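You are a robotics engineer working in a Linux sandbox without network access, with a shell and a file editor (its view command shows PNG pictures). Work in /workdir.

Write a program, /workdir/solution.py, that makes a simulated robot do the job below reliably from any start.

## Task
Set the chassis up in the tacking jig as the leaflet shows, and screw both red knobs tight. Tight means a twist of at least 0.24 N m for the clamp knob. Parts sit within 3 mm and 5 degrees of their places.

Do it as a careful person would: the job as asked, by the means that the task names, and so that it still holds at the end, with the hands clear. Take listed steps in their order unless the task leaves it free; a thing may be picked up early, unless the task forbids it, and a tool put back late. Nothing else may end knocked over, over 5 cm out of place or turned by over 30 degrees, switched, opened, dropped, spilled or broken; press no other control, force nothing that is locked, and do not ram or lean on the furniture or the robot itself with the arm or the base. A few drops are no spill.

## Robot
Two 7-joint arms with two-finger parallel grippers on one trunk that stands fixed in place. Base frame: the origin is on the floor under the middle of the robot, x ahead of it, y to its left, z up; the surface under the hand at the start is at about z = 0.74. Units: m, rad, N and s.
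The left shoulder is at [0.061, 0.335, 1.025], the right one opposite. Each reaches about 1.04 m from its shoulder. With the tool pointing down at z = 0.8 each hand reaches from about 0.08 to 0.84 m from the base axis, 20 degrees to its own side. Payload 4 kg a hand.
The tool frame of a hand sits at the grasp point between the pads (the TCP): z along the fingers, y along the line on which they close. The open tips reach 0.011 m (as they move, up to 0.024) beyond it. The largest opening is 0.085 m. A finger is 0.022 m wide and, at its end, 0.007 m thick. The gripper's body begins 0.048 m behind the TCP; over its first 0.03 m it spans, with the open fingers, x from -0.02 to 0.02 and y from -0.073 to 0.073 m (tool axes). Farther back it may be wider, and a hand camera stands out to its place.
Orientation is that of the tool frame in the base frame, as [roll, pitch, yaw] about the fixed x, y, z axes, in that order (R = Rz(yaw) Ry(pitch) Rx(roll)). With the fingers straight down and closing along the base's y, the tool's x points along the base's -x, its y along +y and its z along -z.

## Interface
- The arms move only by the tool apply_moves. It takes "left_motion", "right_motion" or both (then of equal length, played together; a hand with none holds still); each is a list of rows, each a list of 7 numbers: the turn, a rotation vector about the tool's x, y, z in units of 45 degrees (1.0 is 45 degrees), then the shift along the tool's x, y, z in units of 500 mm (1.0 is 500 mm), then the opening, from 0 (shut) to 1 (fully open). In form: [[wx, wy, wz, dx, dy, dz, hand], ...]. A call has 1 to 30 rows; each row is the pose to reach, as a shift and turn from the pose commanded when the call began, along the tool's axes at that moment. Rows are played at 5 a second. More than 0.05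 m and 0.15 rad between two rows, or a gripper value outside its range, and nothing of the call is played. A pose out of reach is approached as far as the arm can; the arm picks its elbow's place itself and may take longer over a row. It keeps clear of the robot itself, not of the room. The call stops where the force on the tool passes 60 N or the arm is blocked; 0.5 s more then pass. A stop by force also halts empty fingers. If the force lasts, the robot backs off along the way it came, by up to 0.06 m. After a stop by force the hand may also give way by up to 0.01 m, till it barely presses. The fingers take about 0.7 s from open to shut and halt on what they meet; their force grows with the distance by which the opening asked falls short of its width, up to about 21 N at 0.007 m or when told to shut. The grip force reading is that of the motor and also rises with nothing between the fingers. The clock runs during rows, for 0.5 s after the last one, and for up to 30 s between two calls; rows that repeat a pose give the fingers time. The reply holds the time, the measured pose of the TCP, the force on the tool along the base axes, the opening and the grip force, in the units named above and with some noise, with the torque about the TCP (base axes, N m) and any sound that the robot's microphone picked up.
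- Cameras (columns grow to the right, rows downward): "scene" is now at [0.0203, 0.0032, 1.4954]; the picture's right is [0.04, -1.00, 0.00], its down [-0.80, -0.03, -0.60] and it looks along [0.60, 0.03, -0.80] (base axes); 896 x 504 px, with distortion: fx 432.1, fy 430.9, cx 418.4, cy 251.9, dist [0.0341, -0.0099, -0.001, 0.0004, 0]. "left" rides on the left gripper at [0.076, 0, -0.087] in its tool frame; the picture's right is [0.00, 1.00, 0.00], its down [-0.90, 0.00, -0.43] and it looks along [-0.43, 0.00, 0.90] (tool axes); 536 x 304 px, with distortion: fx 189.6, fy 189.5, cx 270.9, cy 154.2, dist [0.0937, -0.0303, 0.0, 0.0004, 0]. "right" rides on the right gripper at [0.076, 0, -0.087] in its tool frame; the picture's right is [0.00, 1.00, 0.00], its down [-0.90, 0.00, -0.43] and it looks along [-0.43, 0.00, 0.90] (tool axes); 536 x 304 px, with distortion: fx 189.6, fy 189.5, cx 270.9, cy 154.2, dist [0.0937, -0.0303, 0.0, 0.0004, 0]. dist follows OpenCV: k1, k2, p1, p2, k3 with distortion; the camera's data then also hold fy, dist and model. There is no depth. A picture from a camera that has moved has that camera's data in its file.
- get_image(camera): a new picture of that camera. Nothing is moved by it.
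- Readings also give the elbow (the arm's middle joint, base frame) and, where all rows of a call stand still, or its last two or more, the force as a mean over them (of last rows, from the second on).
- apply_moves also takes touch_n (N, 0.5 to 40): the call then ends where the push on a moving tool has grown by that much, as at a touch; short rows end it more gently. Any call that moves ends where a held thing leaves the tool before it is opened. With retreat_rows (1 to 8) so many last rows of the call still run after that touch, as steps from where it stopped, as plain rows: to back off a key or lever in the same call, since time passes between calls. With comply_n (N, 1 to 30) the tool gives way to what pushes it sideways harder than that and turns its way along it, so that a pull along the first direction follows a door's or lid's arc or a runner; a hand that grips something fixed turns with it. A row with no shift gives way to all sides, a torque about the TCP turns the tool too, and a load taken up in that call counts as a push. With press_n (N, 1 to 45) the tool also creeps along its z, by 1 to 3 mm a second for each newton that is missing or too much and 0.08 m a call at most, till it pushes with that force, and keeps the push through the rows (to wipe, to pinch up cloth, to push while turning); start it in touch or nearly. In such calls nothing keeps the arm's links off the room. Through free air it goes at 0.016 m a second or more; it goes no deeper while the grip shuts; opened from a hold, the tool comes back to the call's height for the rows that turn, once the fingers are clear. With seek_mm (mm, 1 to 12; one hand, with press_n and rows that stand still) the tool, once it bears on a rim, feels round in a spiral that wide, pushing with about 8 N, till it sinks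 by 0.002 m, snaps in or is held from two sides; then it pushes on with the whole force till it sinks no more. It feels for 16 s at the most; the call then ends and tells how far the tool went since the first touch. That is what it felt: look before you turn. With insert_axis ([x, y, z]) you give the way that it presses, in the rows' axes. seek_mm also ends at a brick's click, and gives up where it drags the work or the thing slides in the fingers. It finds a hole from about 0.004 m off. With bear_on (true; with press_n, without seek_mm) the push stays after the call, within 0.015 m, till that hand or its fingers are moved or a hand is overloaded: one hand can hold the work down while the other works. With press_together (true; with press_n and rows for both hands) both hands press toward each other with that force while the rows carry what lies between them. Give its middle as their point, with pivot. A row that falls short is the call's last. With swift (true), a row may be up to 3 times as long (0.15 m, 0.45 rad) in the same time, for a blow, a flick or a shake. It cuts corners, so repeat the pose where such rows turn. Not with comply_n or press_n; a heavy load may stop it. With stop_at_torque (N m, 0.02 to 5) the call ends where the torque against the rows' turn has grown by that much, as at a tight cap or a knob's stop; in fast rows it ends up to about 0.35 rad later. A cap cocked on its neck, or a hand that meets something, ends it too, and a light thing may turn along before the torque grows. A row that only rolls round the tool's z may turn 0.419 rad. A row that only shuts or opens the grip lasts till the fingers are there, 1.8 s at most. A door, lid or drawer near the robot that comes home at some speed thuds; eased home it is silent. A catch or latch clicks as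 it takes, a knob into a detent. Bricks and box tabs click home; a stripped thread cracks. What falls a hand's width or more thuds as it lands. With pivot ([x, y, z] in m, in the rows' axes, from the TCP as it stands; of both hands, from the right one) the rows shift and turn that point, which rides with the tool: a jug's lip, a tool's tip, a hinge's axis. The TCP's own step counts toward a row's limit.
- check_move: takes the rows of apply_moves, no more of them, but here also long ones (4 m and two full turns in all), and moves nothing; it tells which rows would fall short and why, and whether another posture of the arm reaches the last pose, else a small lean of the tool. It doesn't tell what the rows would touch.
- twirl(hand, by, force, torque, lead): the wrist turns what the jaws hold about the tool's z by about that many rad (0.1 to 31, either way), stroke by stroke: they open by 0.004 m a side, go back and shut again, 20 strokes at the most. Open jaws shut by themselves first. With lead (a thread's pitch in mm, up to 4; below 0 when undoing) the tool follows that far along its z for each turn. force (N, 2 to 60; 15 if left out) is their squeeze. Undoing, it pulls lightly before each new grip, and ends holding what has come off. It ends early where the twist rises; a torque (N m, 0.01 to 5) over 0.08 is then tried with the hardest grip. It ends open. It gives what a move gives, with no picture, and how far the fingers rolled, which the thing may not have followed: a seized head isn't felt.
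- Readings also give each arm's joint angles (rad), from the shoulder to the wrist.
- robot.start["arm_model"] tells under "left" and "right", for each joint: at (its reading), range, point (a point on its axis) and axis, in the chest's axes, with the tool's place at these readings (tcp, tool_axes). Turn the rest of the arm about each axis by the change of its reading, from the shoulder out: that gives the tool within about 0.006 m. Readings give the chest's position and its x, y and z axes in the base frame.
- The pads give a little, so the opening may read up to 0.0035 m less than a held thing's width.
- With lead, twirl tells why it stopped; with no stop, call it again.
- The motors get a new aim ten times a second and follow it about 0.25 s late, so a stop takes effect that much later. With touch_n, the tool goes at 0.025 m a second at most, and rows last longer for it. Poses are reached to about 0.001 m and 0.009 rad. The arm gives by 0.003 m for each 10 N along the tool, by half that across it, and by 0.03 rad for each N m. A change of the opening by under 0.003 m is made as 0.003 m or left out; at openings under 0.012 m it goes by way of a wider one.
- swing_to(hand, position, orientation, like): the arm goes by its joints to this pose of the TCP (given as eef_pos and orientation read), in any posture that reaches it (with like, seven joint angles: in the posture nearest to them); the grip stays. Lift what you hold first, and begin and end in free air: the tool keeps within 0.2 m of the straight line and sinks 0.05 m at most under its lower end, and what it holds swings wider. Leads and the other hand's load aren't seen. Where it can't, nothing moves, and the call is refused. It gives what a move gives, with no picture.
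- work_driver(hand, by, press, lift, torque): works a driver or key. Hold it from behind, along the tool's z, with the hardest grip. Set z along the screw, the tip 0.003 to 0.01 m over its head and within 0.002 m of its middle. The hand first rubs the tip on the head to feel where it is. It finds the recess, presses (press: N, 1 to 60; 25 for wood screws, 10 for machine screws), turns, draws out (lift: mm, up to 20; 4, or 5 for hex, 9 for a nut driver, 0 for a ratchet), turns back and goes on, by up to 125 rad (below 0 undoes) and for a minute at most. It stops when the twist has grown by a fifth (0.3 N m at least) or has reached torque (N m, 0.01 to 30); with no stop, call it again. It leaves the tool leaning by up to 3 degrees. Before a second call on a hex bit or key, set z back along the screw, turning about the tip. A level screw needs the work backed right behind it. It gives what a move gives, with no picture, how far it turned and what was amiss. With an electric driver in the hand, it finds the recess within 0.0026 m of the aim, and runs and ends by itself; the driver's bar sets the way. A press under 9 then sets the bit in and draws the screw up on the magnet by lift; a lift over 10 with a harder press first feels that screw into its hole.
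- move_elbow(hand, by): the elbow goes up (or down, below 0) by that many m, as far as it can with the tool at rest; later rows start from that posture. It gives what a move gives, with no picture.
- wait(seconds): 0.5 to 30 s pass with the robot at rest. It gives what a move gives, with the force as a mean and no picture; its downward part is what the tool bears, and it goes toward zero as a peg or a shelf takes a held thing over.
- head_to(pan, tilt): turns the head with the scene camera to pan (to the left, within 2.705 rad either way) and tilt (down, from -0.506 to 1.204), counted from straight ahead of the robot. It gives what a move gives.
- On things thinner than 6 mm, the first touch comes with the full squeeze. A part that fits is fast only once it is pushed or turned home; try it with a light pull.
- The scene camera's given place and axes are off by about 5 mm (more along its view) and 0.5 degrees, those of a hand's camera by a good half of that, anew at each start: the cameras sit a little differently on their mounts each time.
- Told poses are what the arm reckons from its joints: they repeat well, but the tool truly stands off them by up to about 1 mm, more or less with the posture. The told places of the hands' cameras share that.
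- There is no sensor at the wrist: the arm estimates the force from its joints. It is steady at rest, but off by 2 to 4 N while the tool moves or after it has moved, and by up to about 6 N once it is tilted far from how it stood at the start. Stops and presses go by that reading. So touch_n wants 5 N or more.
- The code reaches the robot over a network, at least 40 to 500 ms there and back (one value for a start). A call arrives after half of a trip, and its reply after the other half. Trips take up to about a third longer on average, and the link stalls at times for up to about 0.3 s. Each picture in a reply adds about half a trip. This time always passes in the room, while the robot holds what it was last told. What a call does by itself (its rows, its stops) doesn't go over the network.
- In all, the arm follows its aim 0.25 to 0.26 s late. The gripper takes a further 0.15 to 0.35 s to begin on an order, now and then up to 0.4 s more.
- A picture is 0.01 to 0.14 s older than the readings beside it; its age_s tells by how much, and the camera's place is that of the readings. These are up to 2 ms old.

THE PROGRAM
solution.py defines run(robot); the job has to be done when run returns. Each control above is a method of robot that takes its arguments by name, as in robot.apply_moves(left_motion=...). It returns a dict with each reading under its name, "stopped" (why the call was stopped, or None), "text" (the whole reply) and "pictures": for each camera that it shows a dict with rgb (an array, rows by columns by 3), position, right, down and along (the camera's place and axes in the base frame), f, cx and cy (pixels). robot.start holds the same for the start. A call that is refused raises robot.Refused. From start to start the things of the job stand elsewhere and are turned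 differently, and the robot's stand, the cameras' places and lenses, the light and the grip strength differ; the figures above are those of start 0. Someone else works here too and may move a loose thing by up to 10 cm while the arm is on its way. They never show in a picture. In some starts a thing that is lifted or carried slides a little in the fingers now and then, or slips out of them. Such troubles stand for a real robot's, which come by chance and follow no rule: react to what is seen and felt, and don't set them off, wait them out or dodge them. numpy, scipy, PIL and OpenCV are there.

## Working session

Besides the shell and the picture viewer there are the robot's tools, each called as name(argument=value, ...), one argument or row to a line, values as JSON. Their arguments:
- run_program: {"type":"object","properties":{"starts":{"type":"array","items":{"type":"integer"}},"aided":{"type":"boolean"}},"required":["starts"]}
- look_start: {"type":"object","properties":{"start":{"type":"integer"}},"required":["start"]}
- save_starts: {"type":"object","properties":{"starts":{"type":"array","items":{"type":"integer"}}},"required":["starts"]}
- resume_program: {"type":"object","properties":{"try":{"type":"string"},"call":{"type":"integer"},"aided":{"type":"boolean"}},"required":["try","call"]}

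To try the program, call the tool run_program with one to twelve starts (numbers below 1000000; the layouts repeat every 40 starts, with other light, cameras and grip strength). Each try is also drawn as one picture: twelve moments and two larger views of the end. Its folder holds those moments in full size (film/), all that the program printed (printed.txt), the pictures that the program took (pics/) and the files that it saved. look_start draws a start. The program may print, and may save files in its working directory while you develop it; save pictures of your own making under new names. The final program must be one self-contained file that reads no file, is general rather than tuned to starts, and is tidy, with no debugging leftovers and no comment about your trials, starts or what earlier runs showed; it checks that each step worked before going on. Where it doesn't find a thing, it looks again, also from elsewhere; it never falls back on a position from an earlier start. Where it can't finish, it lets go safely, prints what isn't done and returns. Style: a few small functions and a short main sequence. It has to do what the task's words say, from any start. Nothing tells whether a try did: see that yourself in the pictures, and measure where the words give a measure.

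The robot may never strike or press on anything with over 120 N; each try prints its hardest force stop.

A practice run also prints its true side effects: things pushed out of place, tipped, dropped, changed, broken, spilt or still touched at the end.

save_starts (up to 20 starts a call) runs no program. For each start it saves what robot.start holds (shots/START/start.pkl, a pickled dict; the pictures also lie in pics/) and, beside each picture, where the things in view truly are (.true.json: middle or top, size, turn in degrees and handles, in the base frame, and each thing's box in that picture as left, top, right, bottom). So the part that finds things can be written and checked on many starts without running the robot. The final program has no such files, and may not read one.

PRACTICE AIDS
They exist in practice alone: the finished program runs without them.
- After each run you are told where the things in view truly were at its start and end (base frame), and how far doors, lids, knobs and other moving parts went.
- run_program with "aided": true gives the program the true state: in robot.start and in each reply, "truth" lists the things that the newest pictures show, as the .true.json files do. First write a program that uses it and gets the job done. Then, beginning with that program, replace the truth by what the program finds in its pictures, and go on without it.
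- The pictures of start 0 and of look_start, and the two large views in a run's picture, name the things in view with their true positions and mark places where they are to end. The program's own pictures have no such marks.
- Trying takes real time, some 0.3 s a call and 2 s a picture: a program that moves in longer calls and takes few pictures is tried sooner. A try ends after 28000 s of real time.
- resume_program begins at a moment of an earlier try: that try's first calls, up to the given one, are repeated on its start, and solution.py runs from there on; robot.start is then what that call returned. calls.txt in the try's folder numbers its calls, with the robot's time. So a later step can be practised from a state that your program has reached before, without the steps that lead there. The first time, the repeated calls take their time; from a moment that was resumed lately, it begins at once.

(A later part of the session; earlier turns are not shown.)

```bash
cd /workdir/dev; cat p5_plan.py p6_move.py
```

```text
# ---------------------------------------------------------------- planning grips

# Width between the pads, the plane midway between them, and the patch that they can touch: half length, foot, top (mm).
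GRIPS = {'bar': (16, 0, 54, 0, 12), 'strap': (25, 0, 40, 0, 10), 'channel': (2, 49, 19, 14, 40),
         'wall': (2, 0, 47, 0, 38), 'divider': (2, 0, 47, 0, 38), 'spine': (2, 0, 70, 0, 38),
         'pin': (16, 0, 0, 12, 20), 'boss': (16, 0, 0, 0, 16), 'post': (18, 0, 0, 12, 60),
         'washer': (23, 0, 0, 0, 4), 'knob': (32, 0, 0, 8, 20)}
SIDE_GRIPS = {'bar': (12, -6, 54, -8, 8), 'strap': (10, -5, 40, -12.5, 12.5), **dict.fromkeys(PLATES, (38, -19, 47, -1, 1))}
MOVABLE = ('bar', 'strap', 'pin', 'boss', 'post', 'knob', 'channel')
Plan = collections.namedtuple('Plan', 'arm start width opening cost pick place', defaults=[None])


@functools.cache
def symmetries(kind):
    """The turns that leave a part looking the same."""
    yaws = range(0, 360, 15) if kind in ROUND else [0] if kind == 'strap' else [0, 180]
    turns = [flat(0, 0, 0, yaw * DEG) for yaw in yaws]
    if kind in ('bar', 'strap', 'boss', 'washer'):
        turns += [T @ pose(Z * SHAPES[kind].height, turn(np.pi * X)) for T in turns]
    return np.array(turns)


def grip_sizes(kind, on_side):
    return np.array((SIDE_GRIPS if on_side else GRIPS)[kind]) * MM


@functools.cache
def grips(kind, on_side):
    """Tool poses in the part's frame that hold it, each with a cost for a small or lopsided hold."""
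    width, plane, half, foot, top = grip_sizes(kind, on_side)
    upright = pose(R=turn(-90 * DEG * on_side * X))
    if on_side and kind in PLATES:  # at one end, which leaves the middle free for the other hand
        return upright @ [pose((0.041, plane, foot + 2 * MM + tip_length(width)), tool_axes(side)) for side in (0, np.pi)], np.zeros(2)
    patch = np.stack(np.meshgrid(np.arange(-half, half + 1e-6, 2 * MM), plane, np.arange(foot + MM / 2, top, MM)), -1).reshape(-1, 3)
    ample = (10 if half else 1) * min(top - foot, 0.024) / MM
    steps = int((half + 0.01) / (4 * MM))
    tips = np.stack(np.meshgrid(np.arange(-steps, steps + 1) * 4 * MM, plane,
                                np.arange(max(foot - 0.0045, top - 0.028), top + 0.008, (1 if top - foot < 0.02 else 3) * MM)), -1).reshape(-1, 3)
    poses, costs, most = [], [], 180 if kind == 'knob' else 135 if kind in ROUND else 60
    balance = 0.011 if kind in PLATES else 0.04
    for side in [0] if kind in ROUND else [0, np.pi]:
        for pitch in [-4, 4, *np.arange(-most, most + 1, 7.5)]:
            R = tool_axes(side, Y * pitch * DEG)
            on_pad = (patch - tips[:, None]) @ R
            touched = (abs(on_pad[..., 0]) < 0.01) & (abs(on_pad[..., 2] + 0.019) < 0.018)
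            count = np.maximum(touched.sum(1), 1)
            lopsided, off_pad = (touched * patch[:, 0]).sum(1) / count, (touched * on_pad[..., 0]).sum(1) / count
            cost = 2 * np.maximum(1 - count / ample, 0) ** 2 + (lopsided / balance) ** 2 + 0.4 * (off_pad / 0.008) ** 2 + 2 * (top - tips[:, 2])
            good = count > 0.24 * ample
            poses += [pose(tip - R[:, 2] * tip_length(width), R) for tip in tips[good]]
            costs += list(cost[good])
    return upright @ np.array(poses), np.array(costs)


class Room:
    """Tells where a hand has room to come down on a part; the tighter the margins, the higher the cost."""

    def __init__(self, others, part, other_hand=None):
        self.other_hand = None if other_hand is None else KDTree(other_hand)
        around, with_part = height_map(others), height_map(others + [part])
        self.maps = [(widened(around, pads * MM), widened(with_part, rest * MM), cost)
                     for pads, rest, cost in ((1, 1, 4), (2, 5, 0.7), (4, 9, 0))]

    def tips_free(self, poses, width):
        tips = np.array([[x, y * (width / 2 + 3 * MM), tip_length(width)] for x in (-0.011, 0.011) for y in (-1, 1)])
        return above(self.maps[0][0], poses, tips, 0.9 * MM)

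    def cost(self, poses, width, opening):
        pads, rest = gripper(round(opening / MM))
        pads = pads.cloud + Z * (tip_length(width) - tip_length(opening))
        costs, free = np.full(len(poses), np.inf), np.ones(len(poses), bool)
        if self.other_hand is not None:
            free = np.array([self.other_hand.query(apply(T, np.vstack([pads, rest.cloud])))[0].min() > 0.009 for T in poses])
        for for_pads, for_rest, cost in self.maps:
            free[free] = above(for_pads, poses[free], pads, 0.9 * MM) & above(for_rest, poses[free], rest.cloud, 4 * MM)
            costs[free] = cost
        return costs


def above(heights, poses, cloud, gap):
    points = cloud @ np.swapaxes(poses[..., :3, :3], -1, -2) + poses[..., None, :3, 3]
    return (points[..., 2] > height_at(heights, points) + gap).all(-1)


def strain(arm, poses, easy_lean, rise):
    """A cost for leaning, rolling and stretching at tool poses; infinite where they or the way up are out of reach."""
    lean, camera_low = np.arccos(np.clip(-poses[..., 2, 2], -1, 1)), np.maximum(-poses[..., 2, 0], 0)
    reach, _, roll = arm.posture(poses)
    raised = poses.copy()
    raised[..., 2, 3] += rise
    cost = (lean / easy_lean) ** 2 + camera_low ** 2 + 0.04 * roll ** 2 + 0.3 * ramp(reach, 0.70, REACH)
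    return np.where(arm.reaches(poses) & arm.reaches(raised) & (lean < 61 * DEG), cost, np.inf)


def swings(part):
    """The pose of a part, then poses into which closing fingers swing it; each with the width to span and a cost."""
    width, _, _, foot, top = grip_sizes(part.kind, part.on_side)
    yield part.T, width, 0
    if part.kind == 'spine' and not part.on_side:
        for roll in (2, -2, 4, -4, 6, -6):
            yield part.T @ pose(R=turn(roll * DEG * X)), width + 0.004, (roll / 5) ** 2
    elif part.kind in ('bar', 'strap') or (part.kind in ('pin', 'post') and abs(part.T[2, 2]) < 0.5):
        pivot = apply(part.T, Z * (foot + top) / 2) if part.kind in ROUND else part.middle
        for yaw in np.array([15, -15, 30, -30, 45, -45]) * DEG:
            yield turned(part.T, yaw * Z, pivot), (width + 0.026 * abs(np.sin(yaw))) / np.cos(yaw), 2 + 4 * yaw ** 2


def reach_costs(arm, tools, room, width, easy_lean, rise):
    free, costs = tools[..., 2, 2] < -0.48, np.full(tools.shape[:2], np.inf)
    free[free] = room.tips_free(tools[free], width)
    costs[free] = strain(arm, tools[free], easy_lean, rise)
    return costs


def cheapest_grip(costs, ends, width, opening, limit):
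    """The grip under the cost limit that leaves the hand room at both ends, as (cost, pick, place), or None."""
    bound, best = costs + sum(strains.min(1) for _, _, strains in ends), None
    for k in np.argsort(bound)[:3000]:
        if bound[k] >= limit - 0.02:
            break
        total, chosen = costs[k], []
        for tools, room, strains in ends:
            usable = np.isfinite(strains[k])
            options = strains[k][usable] + room.cost(tools[k][usable], width, opening)
            total += options.min()
            chosen.append(tools[k][usable][options.argmin()])
            if total >= limit:
                break
        else:
            limit, best = total, (total, *chosen)
    return best


def release_height(kind, entry):
    """How far above its target a part leaves the fingers, or a knob meets its stud."""
    return entry if kind == 'knob' and entry else 0.003 if kind in ('boss', 'washer') else 0


def plan_transfer(arms, part, others, target=None, entry=None, other_hand=None):
    """The easiest way for an arm to take the part, and to set it at the target if there is one; None if there is no way.

    A seat in the jig has an entry height, a place on the table has none.
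    """
    kind, width, floor = part.kind, grip_sizes(part.kind, part.on_side)[0], height_map(others)
    poses, costs = grips(kind, part.on_side)
    if kind == 'knob' and entry:
        on_axis = abs(poses[:, 0, 3] + (poses[:, 2, 3] - 0.014) * poses[:, 0, 2]) < MM
        costs = np.where(on_axis & (poses[:, 2, 2] < -np.cos(8 * DEG)), costs + (poses[:, 0, 2] / 0.07) ** 2, np.inf)
    at_target = {arm: [] for arm in arms}
    if target is not None:
        easy_lean, way_in = (30 * DEG, entry - release_height(kind, entry) + 0.006) if entry else (45 * DEG, 0.02)
        target = shifted(target, Z * release_height(kind, entry))
        places, room = target @ symmetries(kind) @ poses[:, None], Room(others, Thing(kind, target))
        at_target = {arm: [(places, room, reach_costs(arm, places, room, width, easy_lean, way_in))] for arm in arms}
    best, room = None, Room(others, part, other_hand)
    for start, span, extra in swings(part):
        if extra >= 2 and kind not in ROUND:
            costs = np.where(abs(poses[:, 0, 3] + tip_length(width) * poses[:, 0, 2]) < 0.013, costs, np.inf)
        if (best and extra >= best.cost) or (extra >= 2 and not above(floor, start, SHAPES[kind].cloud, -3 * MM)):
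            continue
        picks = start @ symmetries(kind) @ poses[:, None]
        for arm in arms:
            ends = [(picks, room, reach_costs(arm, picks, room, width, 45 * DEG, 0.025))] + at_target[arm]
            for opening, tight in ((max(span + 0.011, 0.014), 0), (max(span + 0.006, 0.012), 0.5)):
                found = cheapest_grip(costs + extra + tight, ends, width, opening, best.cost if best else np.inf)
                if found:
                    best = Plan(arm, start, width, opening, *found)
    return best


def cost_of(plan):
    return plan.cost if plan else 99


# ---------------------------------------------------------------- getting about

class Cell:
    """The robot and what it knows of the bench."""

    def __init__(self, robot):
        self.robot, self.arms = robot, [Arm(robot, 'left'), Arm(robot, 'right')]
        self.things, self.jig, self.misses, self.traces = [], None, [], []
        self.sweeps, self.rack_pulled = 0, False

    def other(self, arm):
        return self.arms[arm is self.arms[0]]

    def besides(self, part):
        return [thing for thing in self.things if thing is not part]

    def every(self, *kinds):
        return [thing for thing in self.things if thing.kind in kinds]

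    def loose(self, *kinds):
        return [thing for thing in self.every(*kinds or GRIPS) if not thing.placed]

    def missing(self, kind):
        return (1 if kind in ('channel', 'spine') else 2) - len(self.every(kind))


def bulk(arm):
    """Points on the hand and its load, in the tool frame."""
    clouds = [shape.cloud for gap in {arm.gap, max(arm.gap, arm.opening)} for shape in gripper(round(gap / MM))]
    return np.vstack(clouds + ([apply(arm.hold, SHAPES[arm.load.kind].cloud)] if arm.load else []))


def route(cell, arm, T):
    """Rows that go up, across and down to T, no higher than the things on the bench require."""
    heights, cloud = widened(height_map(cell.besides(arm.load)), 0.011), bulk(arm)
    if np.linalg.norm((T - arm.aim)[:2, 3]) > 0.15:
        heights = np.maximum(heights, TABLE + 0.065)
    clearance = 0.022 if arm.load else 0.012  # a load may slide down in the fingers
    for z in np.arange(max(arm.aim[2, 3], T[2, 3]), 1.2, 0.012):
        A, B = (arm.drawn_in(shifted(P, Z * (z - P[2, 3]))) for P in (arm.aim, T))
        out = ((A + B)[:3, 3] / 2 - arm.shoulder) * (1, 1, 0)
        ways = [arm.between(A, B)]
        for P in (A, B):
            via = pose(arm.shoulder * (1, 1, 0) + 0.52 * unit(out) + z * Z, tool_axes(heading_and_lean(P[:3, :3])[0]))
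            ways.append(arm.between(A, via) + arm.between(via, B))
        lead = min(0.13, arm.elbow_lead(A), arm.elbow_lead(B)) - 0.015
        for way in ways[:1 if np.linalg.norm(A - B) < 0.2 and z < 1.0 else 3]:
            poses = np.array([A] + way)
            if (arm.reaches(poses[1:], 12 * DEG).all() and arm.elbow_lead(poses).min() > lead and
                    above(heights, poses, cloud, clearance).all()):
                return arm.between(arm.aim, A, 0.025) + [A] + way + [B] + arm.between(B, T, 0.025)
    raise Trouble('no free way for the arm')


def travel(cell, arm, T):
    if not cell.other(arm).parked:
        park(cell, cell.other(arm))
    if arm.joints[5] < 0 and not arm.load:  # the wrist has turned over
        park(cell, arm)
    arm.parked = False
    drive(arm, route(cell, arm, T))


def drive(arm, path):
    """Plays a path, lets the arm settle, and makes sure that it has arrived."""
    def miss():
        return np.linalg.norm((arm.T - path[-1])[:3, 3])

    stopped = arm.play(path + path[-1:] * 2)
    if not stopped and miss() > 0.002:
        log('redrive', arm.side, (arm.T - path[-1])[:3, 3] * 1000, arm.joints)  #DBG
        arm.aim = arm.T
        stopped = arm.move(path[-1], 0.01)
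    arm.aim = halfway(arm.aim, arm.T)  # rows count from the commanded pose, which the readings tell only roughly
    if stopped or miss() > 0.006:
        log('drive', arm.side, arm.T[:3, 3] * 1000, path[-1][:3, 3] * 1000, arm.joints, stopped, said(arm))  #DBG
        raise Trouble(f'the {arm.side} arm did not get through: {stopped or "out of reach"}')


def park(cell, arm):
    """Takes an arm to the side, and back into an easy posture if it has drifted out of it."""
    stopped = arm.play(route(cell, arm, arm.home))
    if stopped:
        raise Trouble(f'the {arm.side} arm did not get to the side: {stopped}')
    if abs(arm.joints - EASY_POSTURE).max() > 0.7:
        log('swing', arm.side, arm.joints)  #DBG
        arm.swing_home()
    arm.parked = True


def facing_axes(arm, point):
    """Tool axes with which the arm looks at a point with ease."""
    out = (point - arm.shoulder) * (1, 1, 0)
    lean = np.clip((np.linalg.norm(out) - 0.62) / WRIST_TO_TCP, 0.2, 0.8)
    return tool_axes(np.arctan2(out[1], out[0]), lean * np.cross(unit(out), Z))


def nearer_arm(cell, point):
    return min(cell.arms, key=lambda arm: np.linalg.norm(point - arm.shoulder))


def close_views(cell, arm, point, R, distance=0.075):
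    """Two views of a point with the tool axes R: one from aside, and then one along the fingers."""
    heights, cloud, views = widened(height_map(cell.besides(arm.load)), 0.008), bulk(arm), []
    for offsets in ([(-0.04, 0.055, -0.02), (-0.04, -0.055, -0.02), (0, 0.055, -0.03), (0, -0.055, -0.03)], [(0, 0, 0)]):
        options = [arm.drawn_in(pose(point + R @ (offset - Z * (distance + more)) + Z * more, R))
                   for more in np.arange(0, 0.16, 0.01) for offset in offsets]
        T = next((T for T in options if arm.reaches(T, 8 * DEG) and above(heights, T, cloud, 0.008)), None)
        if T is not None:
            travel(cell, arm, T)
            views.append(arm.look())
    return views
```

```bash
cd /workdir/dev; cat p7_survey.py p9_debug.py; cat smoke.py
```

```text
# ---------------------------------------------------------------- surveying

IN_RACK = [('wall', flat(-0.02, 0.057, 0.008)), ('wall', flat(-0.02, 0.019, 0.008)), ('divider', flat(-0.02, -0.019, 0.008)),
           ('divider', flat(-0.02, -0.057, 0.008)), ('spine', flat(0.064, 0, 0.008, np.pi / 2))]
ON_BLOCK = np.array([(0.026, -0.025, 0), (0.078, -0.025, 0)])


def find_jig(cell):
    """Finds the jig in the first pictures, and sets each hand's camera right by it."""
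    pictures = cell.robot.start['pictures']
    views = [View(pictures['scene'])] + [View(pictures[arm.side], tool=arm.T) for arm in cell.arms]
    for arm in cell.arms:
        park(cell, arm)
    views.append(View(cell.robot.get_image(camera='scene')['pictures']['scene']))
    rough = search_bench(SHAPES['jig'].marks, views, TABLE + 0.02, range(-120, -59, 2))[1]
    found = []
    for arm in cell.arms:
        views = []
        for heading, ahead, aside in ((95, 15, 0), (50, 20, 20), (-10, 20, 0), (-60, 10, -15), (-115, 20, 0)):
            out = unit((rough[:3, 3] - arm.shoulder) * (1, 1, 0))
            R = tool_axes(arm.sign * heading * DEG, (ahead * np.cross(out, Z) + aside * arm.sign * out) * DEG)
            T = pose(rough[:3, 3] - 0.17 * R[:, 2], R)
            travel(cell, arm, arm.drawn_in(shifted(T, Z * max(0.91 - T[2, 3], 0))))
            views.append(arm.look())
        T, share = calibrate(views, search_bench(SHAPES['jig'].marks, views, TABLE + 0.02, range(-120, -59, 2))[1])
        log('cal', arm.side, T[:3, 3] * 1000, yaw_of(T) / DEG, share, arm.mount * 1000)  #DBG
        if share < 0.6:
            raise Trouble('the jig was not found')
        found.append(T)
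    cell.jig = halfway(*found)
    cell.things.append(Thing('jig', cell.jig))


def sweep(cell):
    """Views of the whole bench from both hands, high enough to clear anything on it, and each time from other places."""
    views, rows = [], ((-0.22, 12), (-0.09, 18), (0.03, 25), (0.14, 38))
    shift = np.array([(0, 0, 0), (0.06, -0.05, 0), (-0.06, -0.02, 0)][cell.sweeps % 3])
    cell.sweeps += 1
    for arm, columns in zip(cell.arms, ((-0.08, -0.32), (0.18, 0.42))):
        arm.opening = WIDE
        for right, order in zip(columns, (1, -1)):
            for ahead, lean in rows[::order]:
                T = pose(apply(cell.jig, shift + (right, ahead, 0.17)), tool_axes(0, -Y * lean * DEG))
                travel(cell, arm, arm.drawn_in(T))
                views.append(arm.look())
    return views


def find_large(cell, kind, views, yaws, allowed, extra=()):
    if cell.every(kind):
        return
    score, T = search_bench(np.vstack([SHAPES[kind].marks, *extra]), views, TABLE, yaws, allowed)
    if kind in ('rack', 'block', 'channel'):
        T = fit_pose(kind, T, best_views(views, T[:3, 3], 5), (4, 4, 0, 0, 0, 2))[0]
    log('large', kind, round(score, 2), T[:2, 3], round(yaw_of(T) / DEG))  #DBG
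    if score > (0.15 if kind in ('leaflet', 'bin') else 0.33):
        cell.things.append(Thing(kind, T))


def find_plates(cell, rack, views):
    slots = [Thing(kind, rack.T @ T) for kind, T in IN_RACK]
    for kind in PLATES:
        cell.things = [thing for thing in cell.things if thing.askew or thing not in cell.loose(kind)]
        fits = [fit_pose(kind, slot.T, views, (2, 2, 0, 0, 0, 1), (3, 2, 2), [rack] + [other for other in slots if other is not slot])
                for slot in slots if slot.kind == kind]
        log('plate', kind, [round(float(f[1]), 2) for f in fits])  #DBG
        found = [Thing(kind, T) for T, share in sorted(fits, key=lambda f: -f[1]) if share - doubt(Thing(kind, T), cell.misses) > 0.57]
        cell.things += found[:cell.missing(kind)]


def credible(cell, kind, finds, heights):
    """The distinct, unburied parts among (likeness, pose) finds, as (trust, likeness, part), the most trusted first."""
    rated, kept = [], cell.every(*MATERIAL)
    for score, T in finds:
        part = Thing(kind, T)
        if score > 0.3 and np.mean(part.cloud[:, 2] > height_at(heights, part.cloud) - MM) > 0.4:
            rated.append((score - 2 * doubt(part, cell.misses), score, part))
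    for trust, score, part in sorted(rated, key=lambda find: -find[0]):
        if all(np.linalg.norm(part.middle - other.middle) > (0.015 if other.kind == kind else 0.011) for other in kept):
            kept.append(part)
            yield trust, score, part


def find_small(cell, kind, views, spots):
    """Adds the missing parts of a kind from among the spots; looks closely where the views leave doubt."""
    heights, missing = height_map(cell.things), cell.missing(kind)
    found = list(credible(cell, kind, [recognise(kind, spot, views, cell.things, heights, cell.misses) for spot in spots], heights))
    log('small', kind, *[f'{s:.2f} {p.middle} {tilt_of(p.T) / DEG:.0f};' for s, _, p in found[:3]])  #DBG
    trusts = [trust for trust, _, _ in found] + [0] * 3
    if trusts[missing - 1] < max(0.6, trusts[missing] + 0.12):
        finds = []
        for trust, score, part in found[:missing + 2]:
            if trust < 0.7:
                arm = nearer_arm(cell, part.middle)
                with contextlib.suppress(Trouble):
                    close = close_views(cell, arm, part.middle, facing_axes(arm, part.middle), 0.11)
                    score, part.T = recognise(kind, part.middle[:2], close, cell.things, heights, cell.misses)
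            finds.append((score, part.T))
        found = list(credible(cell, kind, finds, heights))
        log('  close', kind, *[f'{s:.2f} {p.middle} {tilt_of(p.T) / DEG:.0f};' for s, _, p in found])  #DBG
    cell.things += [part for _, score, part in found if score > LEAST_LIKENESS[kind]][:missing]
    cell.traces += [part for _, _, part in found[:missing] if part not in cell.things]


def find_askew(cell, trace):
    """Searches closely around the place where a part was last known, or where something like it shows."""
    point = np.append(trace.middle[:2], height_at(height_map(cell.things), trace.middle).clip(max=TABLE + 0.04))
    arm, views = nearer_arm(cell, point), []
    arm.opening = WIDE
    for spin in (-40, 40):
        R = turn(spin * DEG * Z) @ facing_axes(arm, point)
        views += close_views(cell, arm, point - 0.03 * R[:, 0], R, 0.12)
    score, T = recognise_askew(trace.kind, point, views, cell.things)
    part = Thing(trace.kind, T, askew=True)
    log('ASKEW', part.kind, round(score, 2), part.middle * 1000, T[2, :3], 'trace', point * 1000, true(part))  #DBG
    views and [keep(view, part.kind, T, 'askew') for view in views[::3]]  #DBG
    distinct = all(np.linalg.norm(part.middle - other.middle) > 0.012 for other in cell.every(*GRIPS))
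    if distinct and score - doubt(part, cell.misses) > LEAST_LIKENESS[part.kind]:
        cell.things.append(part)


def find_missing(cell, views):
    """Adds what the views show of the things that are not yet known."""
    right, ahead, _ = np.moveaxis(apply(inverse(cell.jig), level(TABLE)), -1, 0)
    bench = (abs(right - 0.03) < 0.62) & (-0.37 < ahead) & (ahead < 0.41)

    def bare(things, margin):
        return bench & (height_at(widened(height_map(things), margin), BENCH) < TABLE + MM)

    blue = cv2.GaussianBlur(colour_maps(views, TABLE + 0.04)['blue'], (0, 0), 12)
    plates = [carried(T, SHAPES[kind].marks[::3]) for kind, T in IN_RACK if not cell.every(kind)]
    find_large(cell, 'leaflet', views, range(-110, -69, 2), bench & (0.12 < ahead) & (ahead < 0.3))
    find_large(cell, 'bin', views, range(-120, -59, 3), bench * ramp(blue, 0.2, 0.8))
    find_large(cell, 'rack', views, range(0, 360, 3), bare(cell.things, 0.03), plates)
    find_large(cell, 'block', views, range(0, 360, 3), bare(cell.things, 0.03))
    find_large(cell, 'channel', views, range(0, 180, 3), bare(cell.things, 0.03))
    for rack in cell.every('rack'):
        find_plates(cell, rack, best_views(views, rack.middle, 4))
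    screens = cell.every('leaflet', 'bin')
    maps = [colour_maps(views, TABLE + z, screens) for z in (0.01, 0.028, 0.05)]
    for block in cell.every('block') if cell.missing('washer') else ():
        find_small(cell, 'washer', views, apply(block.T, ON_BLOCK)[:, :2])
    for kind in MATERIAL:
        if cell.missing(kind):
            find_small(cell, kind, views, likely_spots(kind, maps, bare(screens, 0.006), 10 if MATERIAL[kind] == 'steel' else 5))


def survey(cell):
    """Looks over the bench and finds anew everything that is not yet in its place."""
    views = sweep(cell)
    cell.traces = cell.loose() + cell.traces
    cell.things = [thing for thing in cell.things if thing.placed or thing.kind == 'jig']
    find_missing(cell, views)
    cell.traces = [trace for trace in cell.traces if cell.missing(trace.kind) and
                   all(np.linalg.norm(trace.middle - part.middle) > 0.015 for part in cell.loose(trace.kind))][:3]
    for trace in cell.traces:
        if cell.missing(trace.kind):
            with contextlib.suppress(Trouble):
                find_askew(cell, trace)
    if any(map(cell.missing, GRIPS)):
        find_missing(cell, views + sweep(cell))


import pickle, time, os, traceback  #DBG
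np.set_printoptions(precision=2, suppress=True, linewidth=200)  #DBG
KEPT, LOOKS, STATE = [], [], {'truth': None, 'calls': 0}  #DBG
def log(*a):  #DBG
    with open('log.txt', 'a') as f: print(f'[{len(LOOKS)}]', *[round(float(x), 4) if isinstance(x, (float, np.floating)) else x for x in a], file=f)  #DBG
def keep(view, kind, T, tag): KEPT.append((getattr(view, 'index', -1), kind, T.copy(), tag))  #DBG
def delta(kind, T, T0, axes=np.eye(3)): return f'{(Thing(kind, T).middle - Thing(kind, T0).middle) @ axes * 1000}{(turn_of(T[:3, :3] @ T0[:3, :3].T) @ axes / DEG).round(1)}'  #DBG
def said(arm): return ' / '.join(l for l in arm.reply['text'].split('\n') if l and not l.startswith(('left_', 'right_', 'time', 'chest', 'head')))[:400]  #DBG
def true(part):  #DBG
    c = [t for t in STATE['truth'] or [] if part.kind in t['name'] and (part.kind != 'pin' or 'locating' in t['name'])]  #DBG
    if not c: return ''  #DBG
    t = min(c, key=lambda t: np.linalg.norm(t['centre'] - part.middle))  #DBG
    return f"TRUE {((t['centre'] - part.middle) * 1000).round(1)} t{t.get('tilt')}"  #DBG
def start_log(cell):  #DBG
    STATE['t0'] = time.time(); plain = Arm.look; shot = cell.robot.get_image  #DBG
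    def get_image(**k):  #DBG
        r = shot(**k); t = r.get('truth'); STATE['truth'] = t['things'] if isinstance(t, dict) else t; return r  #DBG
    cell.robot.get_image = get_image  #DBG
    def look(arm):  #DBG
        v = plain(arm); v.index = len(LOOKS)  #DBG
        LOOKS.append(dict(rgb=v.rgb.astype(np.uint8), told=v.told, focal=v.focal, centre=v.centre, dist=v.dist, mount=arm.mount, tool=v.tool, gap=v.gap, side=arm.side, hold=arm.hold, load=arm.load and arm.load.kind, truth=STATE['truth'], things=[(t.kind, t.T, t.placed) for t in cell.things], reply={k: x for k, x in arm.reply.items() if k.startswith(arm.side) or k == 'time'}))  #DBG
        return v  #DBG
    Arm.look = look  #DBG
def end_log(cell):  #DBG
    pickle.dump((LOOKS, KEPT, cell.jig), open('looks.pkl', 'wb')); log('END', round(time.time() - STATE['t0']), 'cpu', round(time.process_time()))  #DBG
    print('placed', sum(t.placed for t in cell.things), 'jig', cell.jig is not None and cell.jig[:2, 3] * 1000)  #DBG
# kinematic stand-in: control flow and routes only, vision is stubbed
from lk import *
import h
LOG=[]
h.log=lambda *a:LOG.append(a); h.keep=lambda *a:None; h.end_log=lambda c:None
def start_log(cell): STATE['cell']=cell
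h.start_log=start_log
class Kin:
    class Refused(Exception): pass
    def __init__(s,st):
        s.start=FakeRobot(st).start; s.time=0; s.calls=0; s.arm={k:Arm(s,k) for k in ('left','right')}; s.T={k:a.T.copy() for k,a in s.arm.items()}; s.gap=dict(left=.085,right=.085); s.j7={k:a.joints[6] for k,a in s.arm.items()}; s.worst=1
    def reply(s,stopped=None):
        r=dict(stopped=stopped,text='',time=round(s.time,1)); s.calls+=1
        for k,T in s.T.items(): r.update({k+'_eef_pos':T[:3,3],k+'_orientation':Rotation.from_matrix(T[:3,:3]).as_euler('xyz'),k+'_finger_gap':s.gap[k],k+'_joint angles':EASY_POSTURE[:6]+[s.j7[k]],k+'_ft_force':[0,0,0]})
        return r
    def apply_moves(s,left_motion=None,right_motion=None,**o):
        k='left' if left_motion else 'right'; rows=np.array(left_motion or right_motion); assert len(rows)<=30; T0=last=s.T[k]; a=s.arm[k]
        for r in rows:
            T=T0@pose(r[3:6]*.5,turn(r[:3]*45*DEG))
            if np.linalg.norm((T-last)[:3,3])>0.05 or np.linalg.norm(turn_of(T[:3,:3].T@last[:3,:3]))>0.15: raise s.Refused('row too long')
            last=T; s.j7[k]+=wrap(-a.sign*a.posture(T)[2]-s.j7[k]); s.worst=min(s.worst,a.elbow_lead(T))
            if abs(s.j7[k])>3.05: print('   j7 limit',k,T[:3,3])
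        s.T[k]=shifted(last,-Z*0.004*('seek_mm' in o)+Z*0.008*(o.get('touch_n')==10 and not STATE['cell'].arms[k=='right'].load)); s.gap[k]=rows[-1,6]*WIDE if rows[-1,6]>0 else STATE['width']; s.time+=0.2*len(rows)+0.7
        return s.reply()
    def swing_to(s,hand,position,orientation,like): s.T[hand]=pose(position,tool_axes(0)); s.j7[hand]=0.35; return s.reply()
    def twirl(s,hand,**o): return s.reply('the twist at the wrist rose to the torque asked for')
    def get_image(s,camera):
        p=dict(s.start['pictures'][camera])
        if camera!='scene': C=s.T[camera]@inverse(s.arm[camera].tool_from_camera); p.update(position=C[:3,3],right=C[:3,0],down=C[:3,1],along=C[:3,2])
        return {'pictures':{camera:p}}
take0=h.take
def take(cell,part,plan): STATE['width']=plan.width; take0(cell,part,plan)
h.take=take
h.fit_pose=lambda kind,T,*a,**k:(T,0.9)
h.recognise=lambda kind,spot,*a:(0.9,min(STATE['cell'].loose(kind),key=lambda p:np.linalg.norm(p.middle[:2]-spot)).T)
for a in sys.argv[1:]:
    things=[Thing(k,T) for k,T in (pickle.load(open(f'/tmp/things{a}.pkl','rb')))]
    h.search_bench=lambda *a:(1,things[0].T); h.calibrate=lambda v,T:(T,1)
    def find_missing(cell,views): cell.things=things
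    h.find_missing=find_missing; LOG.clear(); r=Kin(int(a)%40); t0=time.time(); print(a,end=' '); h.run(r)
    print('   sim',round(r.time),'calls',r.calls,'lead',round(r.worst,3),'cpu',round(time.time()-t0),'stops',sum(l[0]=='PLAN' and 'stop' in [x for x in l if isinstance(x,str)] for l in LOG),flush=True)
    for l in LOG:
        if l[0]=='CRASH': print(l[1])
```

```bash
cd /workdir/dev; sed -n 1,290p p8_work.py
```

```text
# ---------------------------------------------------------------- handling parts

def seats(right, ahead, height, yaw=0):
    return [flat(s * right * MM, s * ahead * MM, height * MM, (yaw + 90 - 90 * s) * DEG) for s in ((-1, 1) if right else (1,))]


# The leaflet's steps: the part, its seats on the jig, and how far above its seat it first meets the others.
STEPS = [('bar', seats(72, 0, -4, 90), 0.004), ('pin', seats(48, 24, -12), 0.012), ('channel', seats(0, 0, 8), 0.024),
         ('boss', seats(48, 24, 10), 0.022), ('wall', seats(72, 0, 10, 90), 0.038), ('divider', seats(24, 0, 10, 90), 0.038),
         ('spine', seats(0, 0, 10), 0.038), ('post', seats(134, 0, -12), 0.012), ('strap', seats(105, 0, 48), 0.032),
         ('washer', seats(104, 0, 58), 0.022), ('knob', seats(104, 0, 62), 0.018)]
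TOUCH, PITCH, TORQUE = 7, 1.25, 0.33


def look_again(cell, part, plan):
    """Finds the part closely from where the hand will come down on it."""
    arm, others = plan.arm, cell.besides(part)
    arm.opening = max(plan.opening, 0.04)
    views = close_views(cell, arm, part.middle, plan.pick[:3, :3], 0.075 if part.kind in MATERIAL else 0.11)
    if part.askew:
        score, T = refit(part.kind, part.T, views, near(others, part.middle, 0.08))
    elif part.kind in MATERIAL:
        score, T = recognise(part.kind, part.middle[:2], views, others, height_map(others), cell.misses)
    else:
        T, score = fit_pose(part.kind, part.T, views, (3, 3, 0.3, 0, 0, 2), (5, 3, 2, 2), near(others, part.middle, 0.05))
    log('again', part.kind, round(score, 2), (Thing(part.kind, T).middle - part.middle) * 1000, 'tilt', round(tilt_of(T) / DEG), len(views), true(Thing(part.kind, T)))  #DBG
    views and keep(views[-1], part.kind, T, 'again')  #DBG
    if score < LEAST_LIKENESS[part.kind] - 0.1 * part.askew:
        cell.misses.append(Thing(part.kind, part.T))
        raise Trouble(f'the {part.kind} is no longer where it was')
    part.T = T


def rise(arm, by, step=0.01):
    drive(arm, arm.between(arm.aim, shifted(arm.aim, Z * by), step))


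def close_on(arm, part, plan):
    """Shuts the fingers; tells whether they hold the part, which is then the arm's load."""
    arm.grip(0)
    log('gap', arm.gap, arm.force)  #DBG
    if max(plan.width - 2.5 * MM, MM) < arm.gap < plan.width + 2 * MM:
        hold = inverse(arm.T) @ plan.start
        arm.load, arm.hold = part, shifted(hold, Y * ((inverse(plan.pick) @ plan.start)[1, 3] - hold[1, 3]))
    return arm.load is part


def way_out(T):
    """The direction between the pads that comes nearest to straight up."""
    return unit(Z - T[2, 1] * T[:3, 1])


def take(cell, part, plan):
    """Comes down on the part and closes the fingers on it; for a flat plate they go on down to the floor."""
    arm, out, to_floor = plan.arm, way_out(plan.pick), 0.007 * (part.on_side and part.kind in PLATES)
    arm.opening = plan.opening
    depth = (part.cloud @ out).max() - (apply(plan.pick, gripper(round(arm.opening / MM))[0].cloud) @ out).min()
    travel(cell, arm, arm.drawn_in(shifted(plan.pick, out * (depth + 0.008))))
    stopped = arm.move(shifted(plan.pick, -out * to_floor), 0.005, touch_n=TOUCH)
    log('down', (arm.T[:3, 3] - plan.pick[:3, 3]) * 1000, stopped)  #DBG
    if (arm.T - plan.pick)[:3, 3] @ out > 0.002 or not close_on(arm, part, plan):
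        cell.misses.append(Thing(part.kind, part.T))
        let_go(arm, plan.opening)
        raise Trouble(f'the fingers did not get hold of the {part.kind}')


def let_go(arm, opening):
    arm.load = None
    arm.grip(opening)
    away = way_out(arm.aim) * (0.03 + 0.03 * abs(arm.aim[2, 1]))
    drive(arm, arm.between(arm.aim, shifted(arm.aim, away), 0.01))


def check_hold(arm, view):
    """Measures how the load sits in the fingers, as far as the hand's own camera can tell."""
    kind, axes = arm.load.kind, arm.T[:3, :3]
    if kind == 'channel':
        guesses, spread = [pose(R=turn(droop * DEG * X)) for droop in (0, -1, 1, -2, 2)], (0.7, 0.7, 0.7, 0.7, 0.7, 0.5)
    elif kind in PLATES and abs(arm.hold[2, 1]) > 0.7:
        guesses, spread = [np.eye(4)], (2, 0.7, 1, 2, 3, 1)
    else:
        guesses, spread = [pose(y * MM * Y) for y in (0, -0.7, 0.7)], (0.3, 0.7, 0, 0, 0, 0.5)
    fits = [fit_pose(kind, arm.T @ guess @ arm.hold, [view], spread, (3, 2, 2), axes=axes) for guess in guesses]
    for drop in np.arange(4, 25, 2) * MM if kind in MATERIAL and fits[0][1] < 0.65 else ():
        T, share = fit_pose(kind, shifted(arm.T @ arm.hold, -Z * drop), [view], (0.3, 0.7, 0.7, 0, 1, 0.5), (3, 2, 2), axes=axes)
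        fits.append((T, share - 0.15))
    T, share = max(fits, key=lambda found: found[1])
    log('hold', round(share, 2), delta(kind, T, arm.T @ arm.hold, axes), arm.gap, true(Thing(kind, T)))  #DBG
    keep(view, kind, T, 'hold')  #DBG
    if share > 0.4:
        arm.hold = inverse(arm.T) @ T


def line_up(cell, arm, target, entry):
    """Brings the load just over its way in; gives the target as this arm sees it there."""
    placed, aim, views = [thing for thing in cell.things if thing.placed], target, []
    for height in (entry + 0.03, entry + 0.006):
        T = arm.drawn_in(shifted(aim, Z * height) @ inverse(arm.hold))
        drive(arm, arm.between(arm.aim, T, 0.01)) if views else travel(cell, arm, T)
        views.append(arm.look())
        check_hold(arm, views[-1])
        hiding = placed + [Thing(arm.load.kind, arm.T @ arm.hold)]
        moved = fit_pose('jig', cell.jig, views, (2, 2, 0.7, 0.1, 0.1, 0.3), (5, 3, 2, 2), hiding)[0] @ inverse(cell.jig)
        log('jig', (moved @ target - target)[:3, 3] * 1000, yaw_of(moved) / DEG, 'bias', arm.bias * 1000)  #DBG
        for channel in cell.every('channel') if arm.load.kind in PLATES else ():  # it has some play on the pins
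            moved = fit_pose('channel', moved @ channel.T, views, (1, 1, 0.3, 0.1, 0.1, 0.4), (3, 2, 2),
                             [thing for thing in hiding if thing is not channel])[0] @ inverse(channel.T)
            log('channel', (moved @ target - target)[:3, 3] * 1000, yaw_of(moved) / DEG)  #DBG
        aim = moved @ target
    return aim


def lower(arm, target, start, beyond=2.5 * MM, touch=TOUCH):
    """Lowers the load from `start` above the target until it touches; gives how far above the target it then is."""
    T = target @ inverse(arm.hold)
    drive(arm, arm.between(arm.aim, arm.drawn_in(shifted(T, Z * start)), 0.005))
    stopped = arm.move(shifted(T, -Z * beyond), 0.003, touch_n=touch)
    log('lower', (arm.T @ arm.hold - target)[:3, 3] * 1000, turn_of(arm.T[:3, :3] @ T[:3, :3].T) / DEG, arm.force, bool(stopped))  #DBG
    return arm.T[2, 3] - T[2, 3]


def feel_in(arm, target):
    arm.play([arm.aim] * 3, press_n=10, seek_mm=3, insert_axis=(-arm.aim[2, :3]).tolist())
    log('seek', (arm.T @ arm.hold - target)[:3, 3] * 1000, arm.force, arm.reply['stopped'])  #DBG
    return (arm.T @ arm.hold - target)[2, 3]


def lay_bar(arm, target):
    """Dips one end of a bar into its pocket, draws it against the pocket's end, and lets the other end down."""
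    lead = target[:3, 0] * np.copysign(1, inverse(arm.hold)[0, 3])
    dipped = shifted(turned(target, 3 * DEG * np.cross(Z, lead), target[:3, 3] + 0.055 * lead), -0.004 * lead)
    if lower(arm, dipped, 0.007) > 1.7 * MM:
        feel_in(arm, dipped)
    stopped = arm.move(shifted(arm.aim, 0.012 * lead), 0.002, touch_n=10)
    off = (arm.T @ arm.hold - target)[:3, 3] @ lead
    log('draw', off * 1000, arm.force, bool(stopped))  #DBG
    target = shifted(target, lead * np.clip(off - 0.3 * MM, -0.003, 0.003))
    lower(arm, target, 0.002)
    return feel_in(arm, target)


def stand_aside(cell, arm, target):
    """Stands the load on a bare place of the table, about as it is to stand at the target, and presses it level."""
    stops = np.array([resting(arm.load.kind, turn(yaw * DEG * Z) @ target[:3, :3], spot)
                      for spot in free_spots(cell, arm.load) for yaw in range(0, 360, 45)])
    tools, heights = stops @ inverse(arm.hold), widened(height_map(cell.besides(arm.load)), 0.008)
    stop = stops[np.argmin(strain(arm, tools, 45 * DEG, 0.03) + 20 * ~above(heights, tools, bulk(arm), -3 * MM))]
    travel(cell, arm, arm.drawn_in(shifted(stop, Z * 0.025) @ inverse(arm.hold)))
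    short = lower(arm, stop, 0.025, 0.012, 14)
    arm.load.T, arm.hold = stop, inverse(arm.T) @ shifted(arm.T @ arm.hold, -Z * short)


def meeting_pose(arm):
    """Where a plate is shown: in mid-air, with its face toward this arm and its top edge toward the other."""
    return pose((0.45, 0, 0.89), turn(arm.sign * 40 * DEG * X))


@contextlib.contextmanager
def showing(cell, arm, T):
    """Keeps the arm at the tool pose T while the other one comes to its load."""
    travel(cell, arm, T)
    arm.load.T, arm.parked = arm.T @ arm.hold, True
    try:
        yield cell.other(arm)
    finally:
        arm.parked = False


def inspect_plate(cell, arm):
    """Measures how a plate has slid in the fingers with the other hand's camera, since their own sees it edge-on."""
    plate, face_on = arm.load, meeting_pose(cell.other(arm))
    tools = face_on @ symmetries(plate.kind) @ inverse(arm.hold)
    with showing(cell, arm, tools[strain(arm, tools, 45 * DEG, 0).argmin()]) as other:
        other.opening = WIDE
        views = close_views(cell, other, plate.middle, tool_axes(0, arm.sign * 40 * DEG * X), 0.1)
    guesses = [shifted(turned(plate.T, tilt * DEG * plate.T[:3, 1], arm.T[:3, 3]), plate.T[:3, :3] @ (x, 0, z) * MM)
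               for tilt in range(-15, 16, 5) for x in (-4, 0, 4) for z in (4, 0, -4, -8, -12)]
    fits = [fit_pose(plate.kind, T, views, (3, 1, 3, 0.3, 4, 0.3), (4, 3, 2, 2), axes=plate.T[:3, :3]) for T in guesses]
    T, share = max(fits, key=lambda found: found[1])
    log('INSPECT', round(share, 2), delta(plate.kind, T, plate.T, plate.T[:3, :3]), true(Thing(plate.kind, T)))  #DBG
    views and [keep(view, plate.kind, T, 'inspect') for view in views]  #DBG
    if share > 0.45:
        arm.hold = inverse(arm.T) @ T
        arm.hold[1, 3] = 0


def insert(cell, arm, target, entry):
    """Brings the load to its seat and lowers it home, feeling for the way in where it sticks."""
    kind = arm.load.kind
    home = -4 * MM if kind == 'knob' else 2.5 * MM if kind == 'bar' else 4.5 * MM
    for attempt in range(4 if kind in PLATES else 2):
        if attempt and kind in PLATES:
            inspect_plate(cell, arm)
        aim = line_up(cell, arm, target, entry)
        short = lay_bar(arm, aim) if kind == 'bar' else lower(arm, aim, entry + 0.003)
        for _ in range(2):
            if short > min(home, 2.5 * MM):
                short = feel_in(arm, aim)
        if short < home:
            return
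        rise(arm, entry + 0.01 - short, 0.005)
    raise Trouble(f'the {kind} did not go into its seat')


def set_down(cell, arm, target):
    travel(cell, arm, arm.drawn_in(shifted(target, Z * 0.025) @ inverse(arm.hold)))
    lower(arm, target, 0.012)


def screw_tight(arm, seat):
    """Turns the knob in the fingers down its stud until the twist has risen to the torque."""
    home = shifted(arm.T, Z * (seat - arm.T @ arm.hold)[2, 3])
    arm.load, arm.opening = None, 0.044
    for _ in range(14):
        stopped = arm.call('twirl', hand=arm.side, by=6, lead=PITCH, torque=TORQUE)
        log('twirl', (arm.T - home)[:3, 3] * 1000, arm.joints[6], arm.gap, stopped, said(arm))  #DBG
        if stopped and 'torque asked' in stopped:
            return
        upright = turn(np.cross(arm.T[:3, 2], home[:3, 2])) @ arm.T[:3, :3]  # the hand drifts from stroke to stroke
        arm.play([pose(home[:3, 3], upright)] * 2)
    raise Trouble('the knob does not get tight')


def press_on(cell, point, heading):
    """Presses shut fingers on the top of what stands at the point; gives how much higher it is than it should be."""
    heights = height_map(cell.things)
    crowded, rest = widened(heights, 0.005), gripper(0)[1].cloud
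    tip = np.stack(np.meshgrid(np.arange(-10, 11) * MM, np.arange(-6, 7) * MM, tip_length(0)), -1).reshape(-1, 3)
    for arm in sorted(cell.arms, key=lambda arm: arm.parked):
        outward = np.cross(unit((point - arm.shoulder) * (1, 1, 0)), Z)
        options = [pose(point, tool_axes(heading + side, lean * DEG * outward)) @ pose(-tip_length(0) * Z)
                   for lean in range(0, 40, 5) for side in (0, np.pi)]
        options = np.array([shifted(T, Z * (height_at(heights, apply(T, tip)) - apply(T, tip)[:, 2]).max()) for T in options])
        costs = np.where(above(crowded, options, rest, 0.008), strain(arm, options, 30 * DEG, 0.02), np.inf)
        if costs.min() < np.inf:
            T, arm.opening = options[costs.argmin()], 0
            travel(cell, arm, shifted(T, Z * 0.02))
            arm.move(shifted(T, -Z * 0.008), 0.003, touch_n=10)
            excess = arm.T[2, 3] - T[2, 3]
            rise(arm, 0.02 - excess)
            return excess
    raise Trouble('a part is out of reach')


def press_home(cell, part):
    """Presses both ends of a bar or plate home and feels whether they are; if not, it counts as loose again."""
    arm_length = 0.035 if part.kind in ('wall', 'divider') else 0.046
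    ends = apply(part.T, [(s * arm_length, 0, SHAPES[part.kind].height) for s in (1, -1)])
    for _ in range(2):
        excess = np.array([press_on(cell, end, yaw_of(part.T) + 90 * DEG) for end in ends])
        log('PRESS', part.kind, excess * 1000, true(part))  #DBG
        if abs(excess).max() < (2 if part.kind == 'bar' else 2.7) * MM:
            return
    part.placed, part.askew = False, True
    part.T = shifted(turned(part.T, np.arctan2(excess[1] - excess[0], 2 * arm_length) * part.T[:3, 1], ends.mean(0)), Z * excess.mean())
    log('UNSEATED', part.kind)  #DBG
    if excess.min() < -3 * MM:
        raise Trouble(f'the {part.kind} is not in its seat')


def check_seat(cell, arm, part):
    """Looks whether a part that has been let go is in its seat; if not, it counts as loose again."""
    kind, seat = part.kind, part.T
    others = [thing for thing in cell.besides(part) if thing.placed or thing.kind == 'jig']
    arm.opening = max(arm.opening, 0.04)
    for axes in (arm.aim[:3, :3], turn(50 * DEG * arm.sign * Z) @ facing_axes(arm, part.middle)):
        views = close_views(cell, arm, part.middle, axes, 0.09)
        firm, share = fit_pose(kind, seat, views, (0.7, 0.7, 0.5, 0.5, 0.5, 0.5), (3, 2, 2), others)
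        free, better = fit_pose(kind, seat, views, (3, 3, 3, 4, 4, 4), (6, 4, 3, 2, 2), others)
        log('SEAT', kind, round(share, 2), delta(kind, firm, seat), '|', round(better, 2), delta(kind, free, seat), true(part))  #DBG
        views and keep(views[-1], kind, free, 'seat')  #DBG
        if share > max(0.5, better - 0.2) and np.linalg.norm((firm - seat)[:3, 3]) < 3 * MM:
            return
    part.T, part.placed = free, False
    log('UNSEATED', kind)  #DBG
    if better < 0.5:
        raise Trouble(f'the {kind} is not in its seat')


@contextlib.contextmanager
def carrying(cell, plan):
    """Lifts the load and lets go of it afterwards; after a trouble it first puts it down on the table."""
    arm, taken = plan.arm, plan.start
    try:
        rise(arm, 0.02, 0.005)
        yield arm.load
    except Trouble:
        if arm.load:
```

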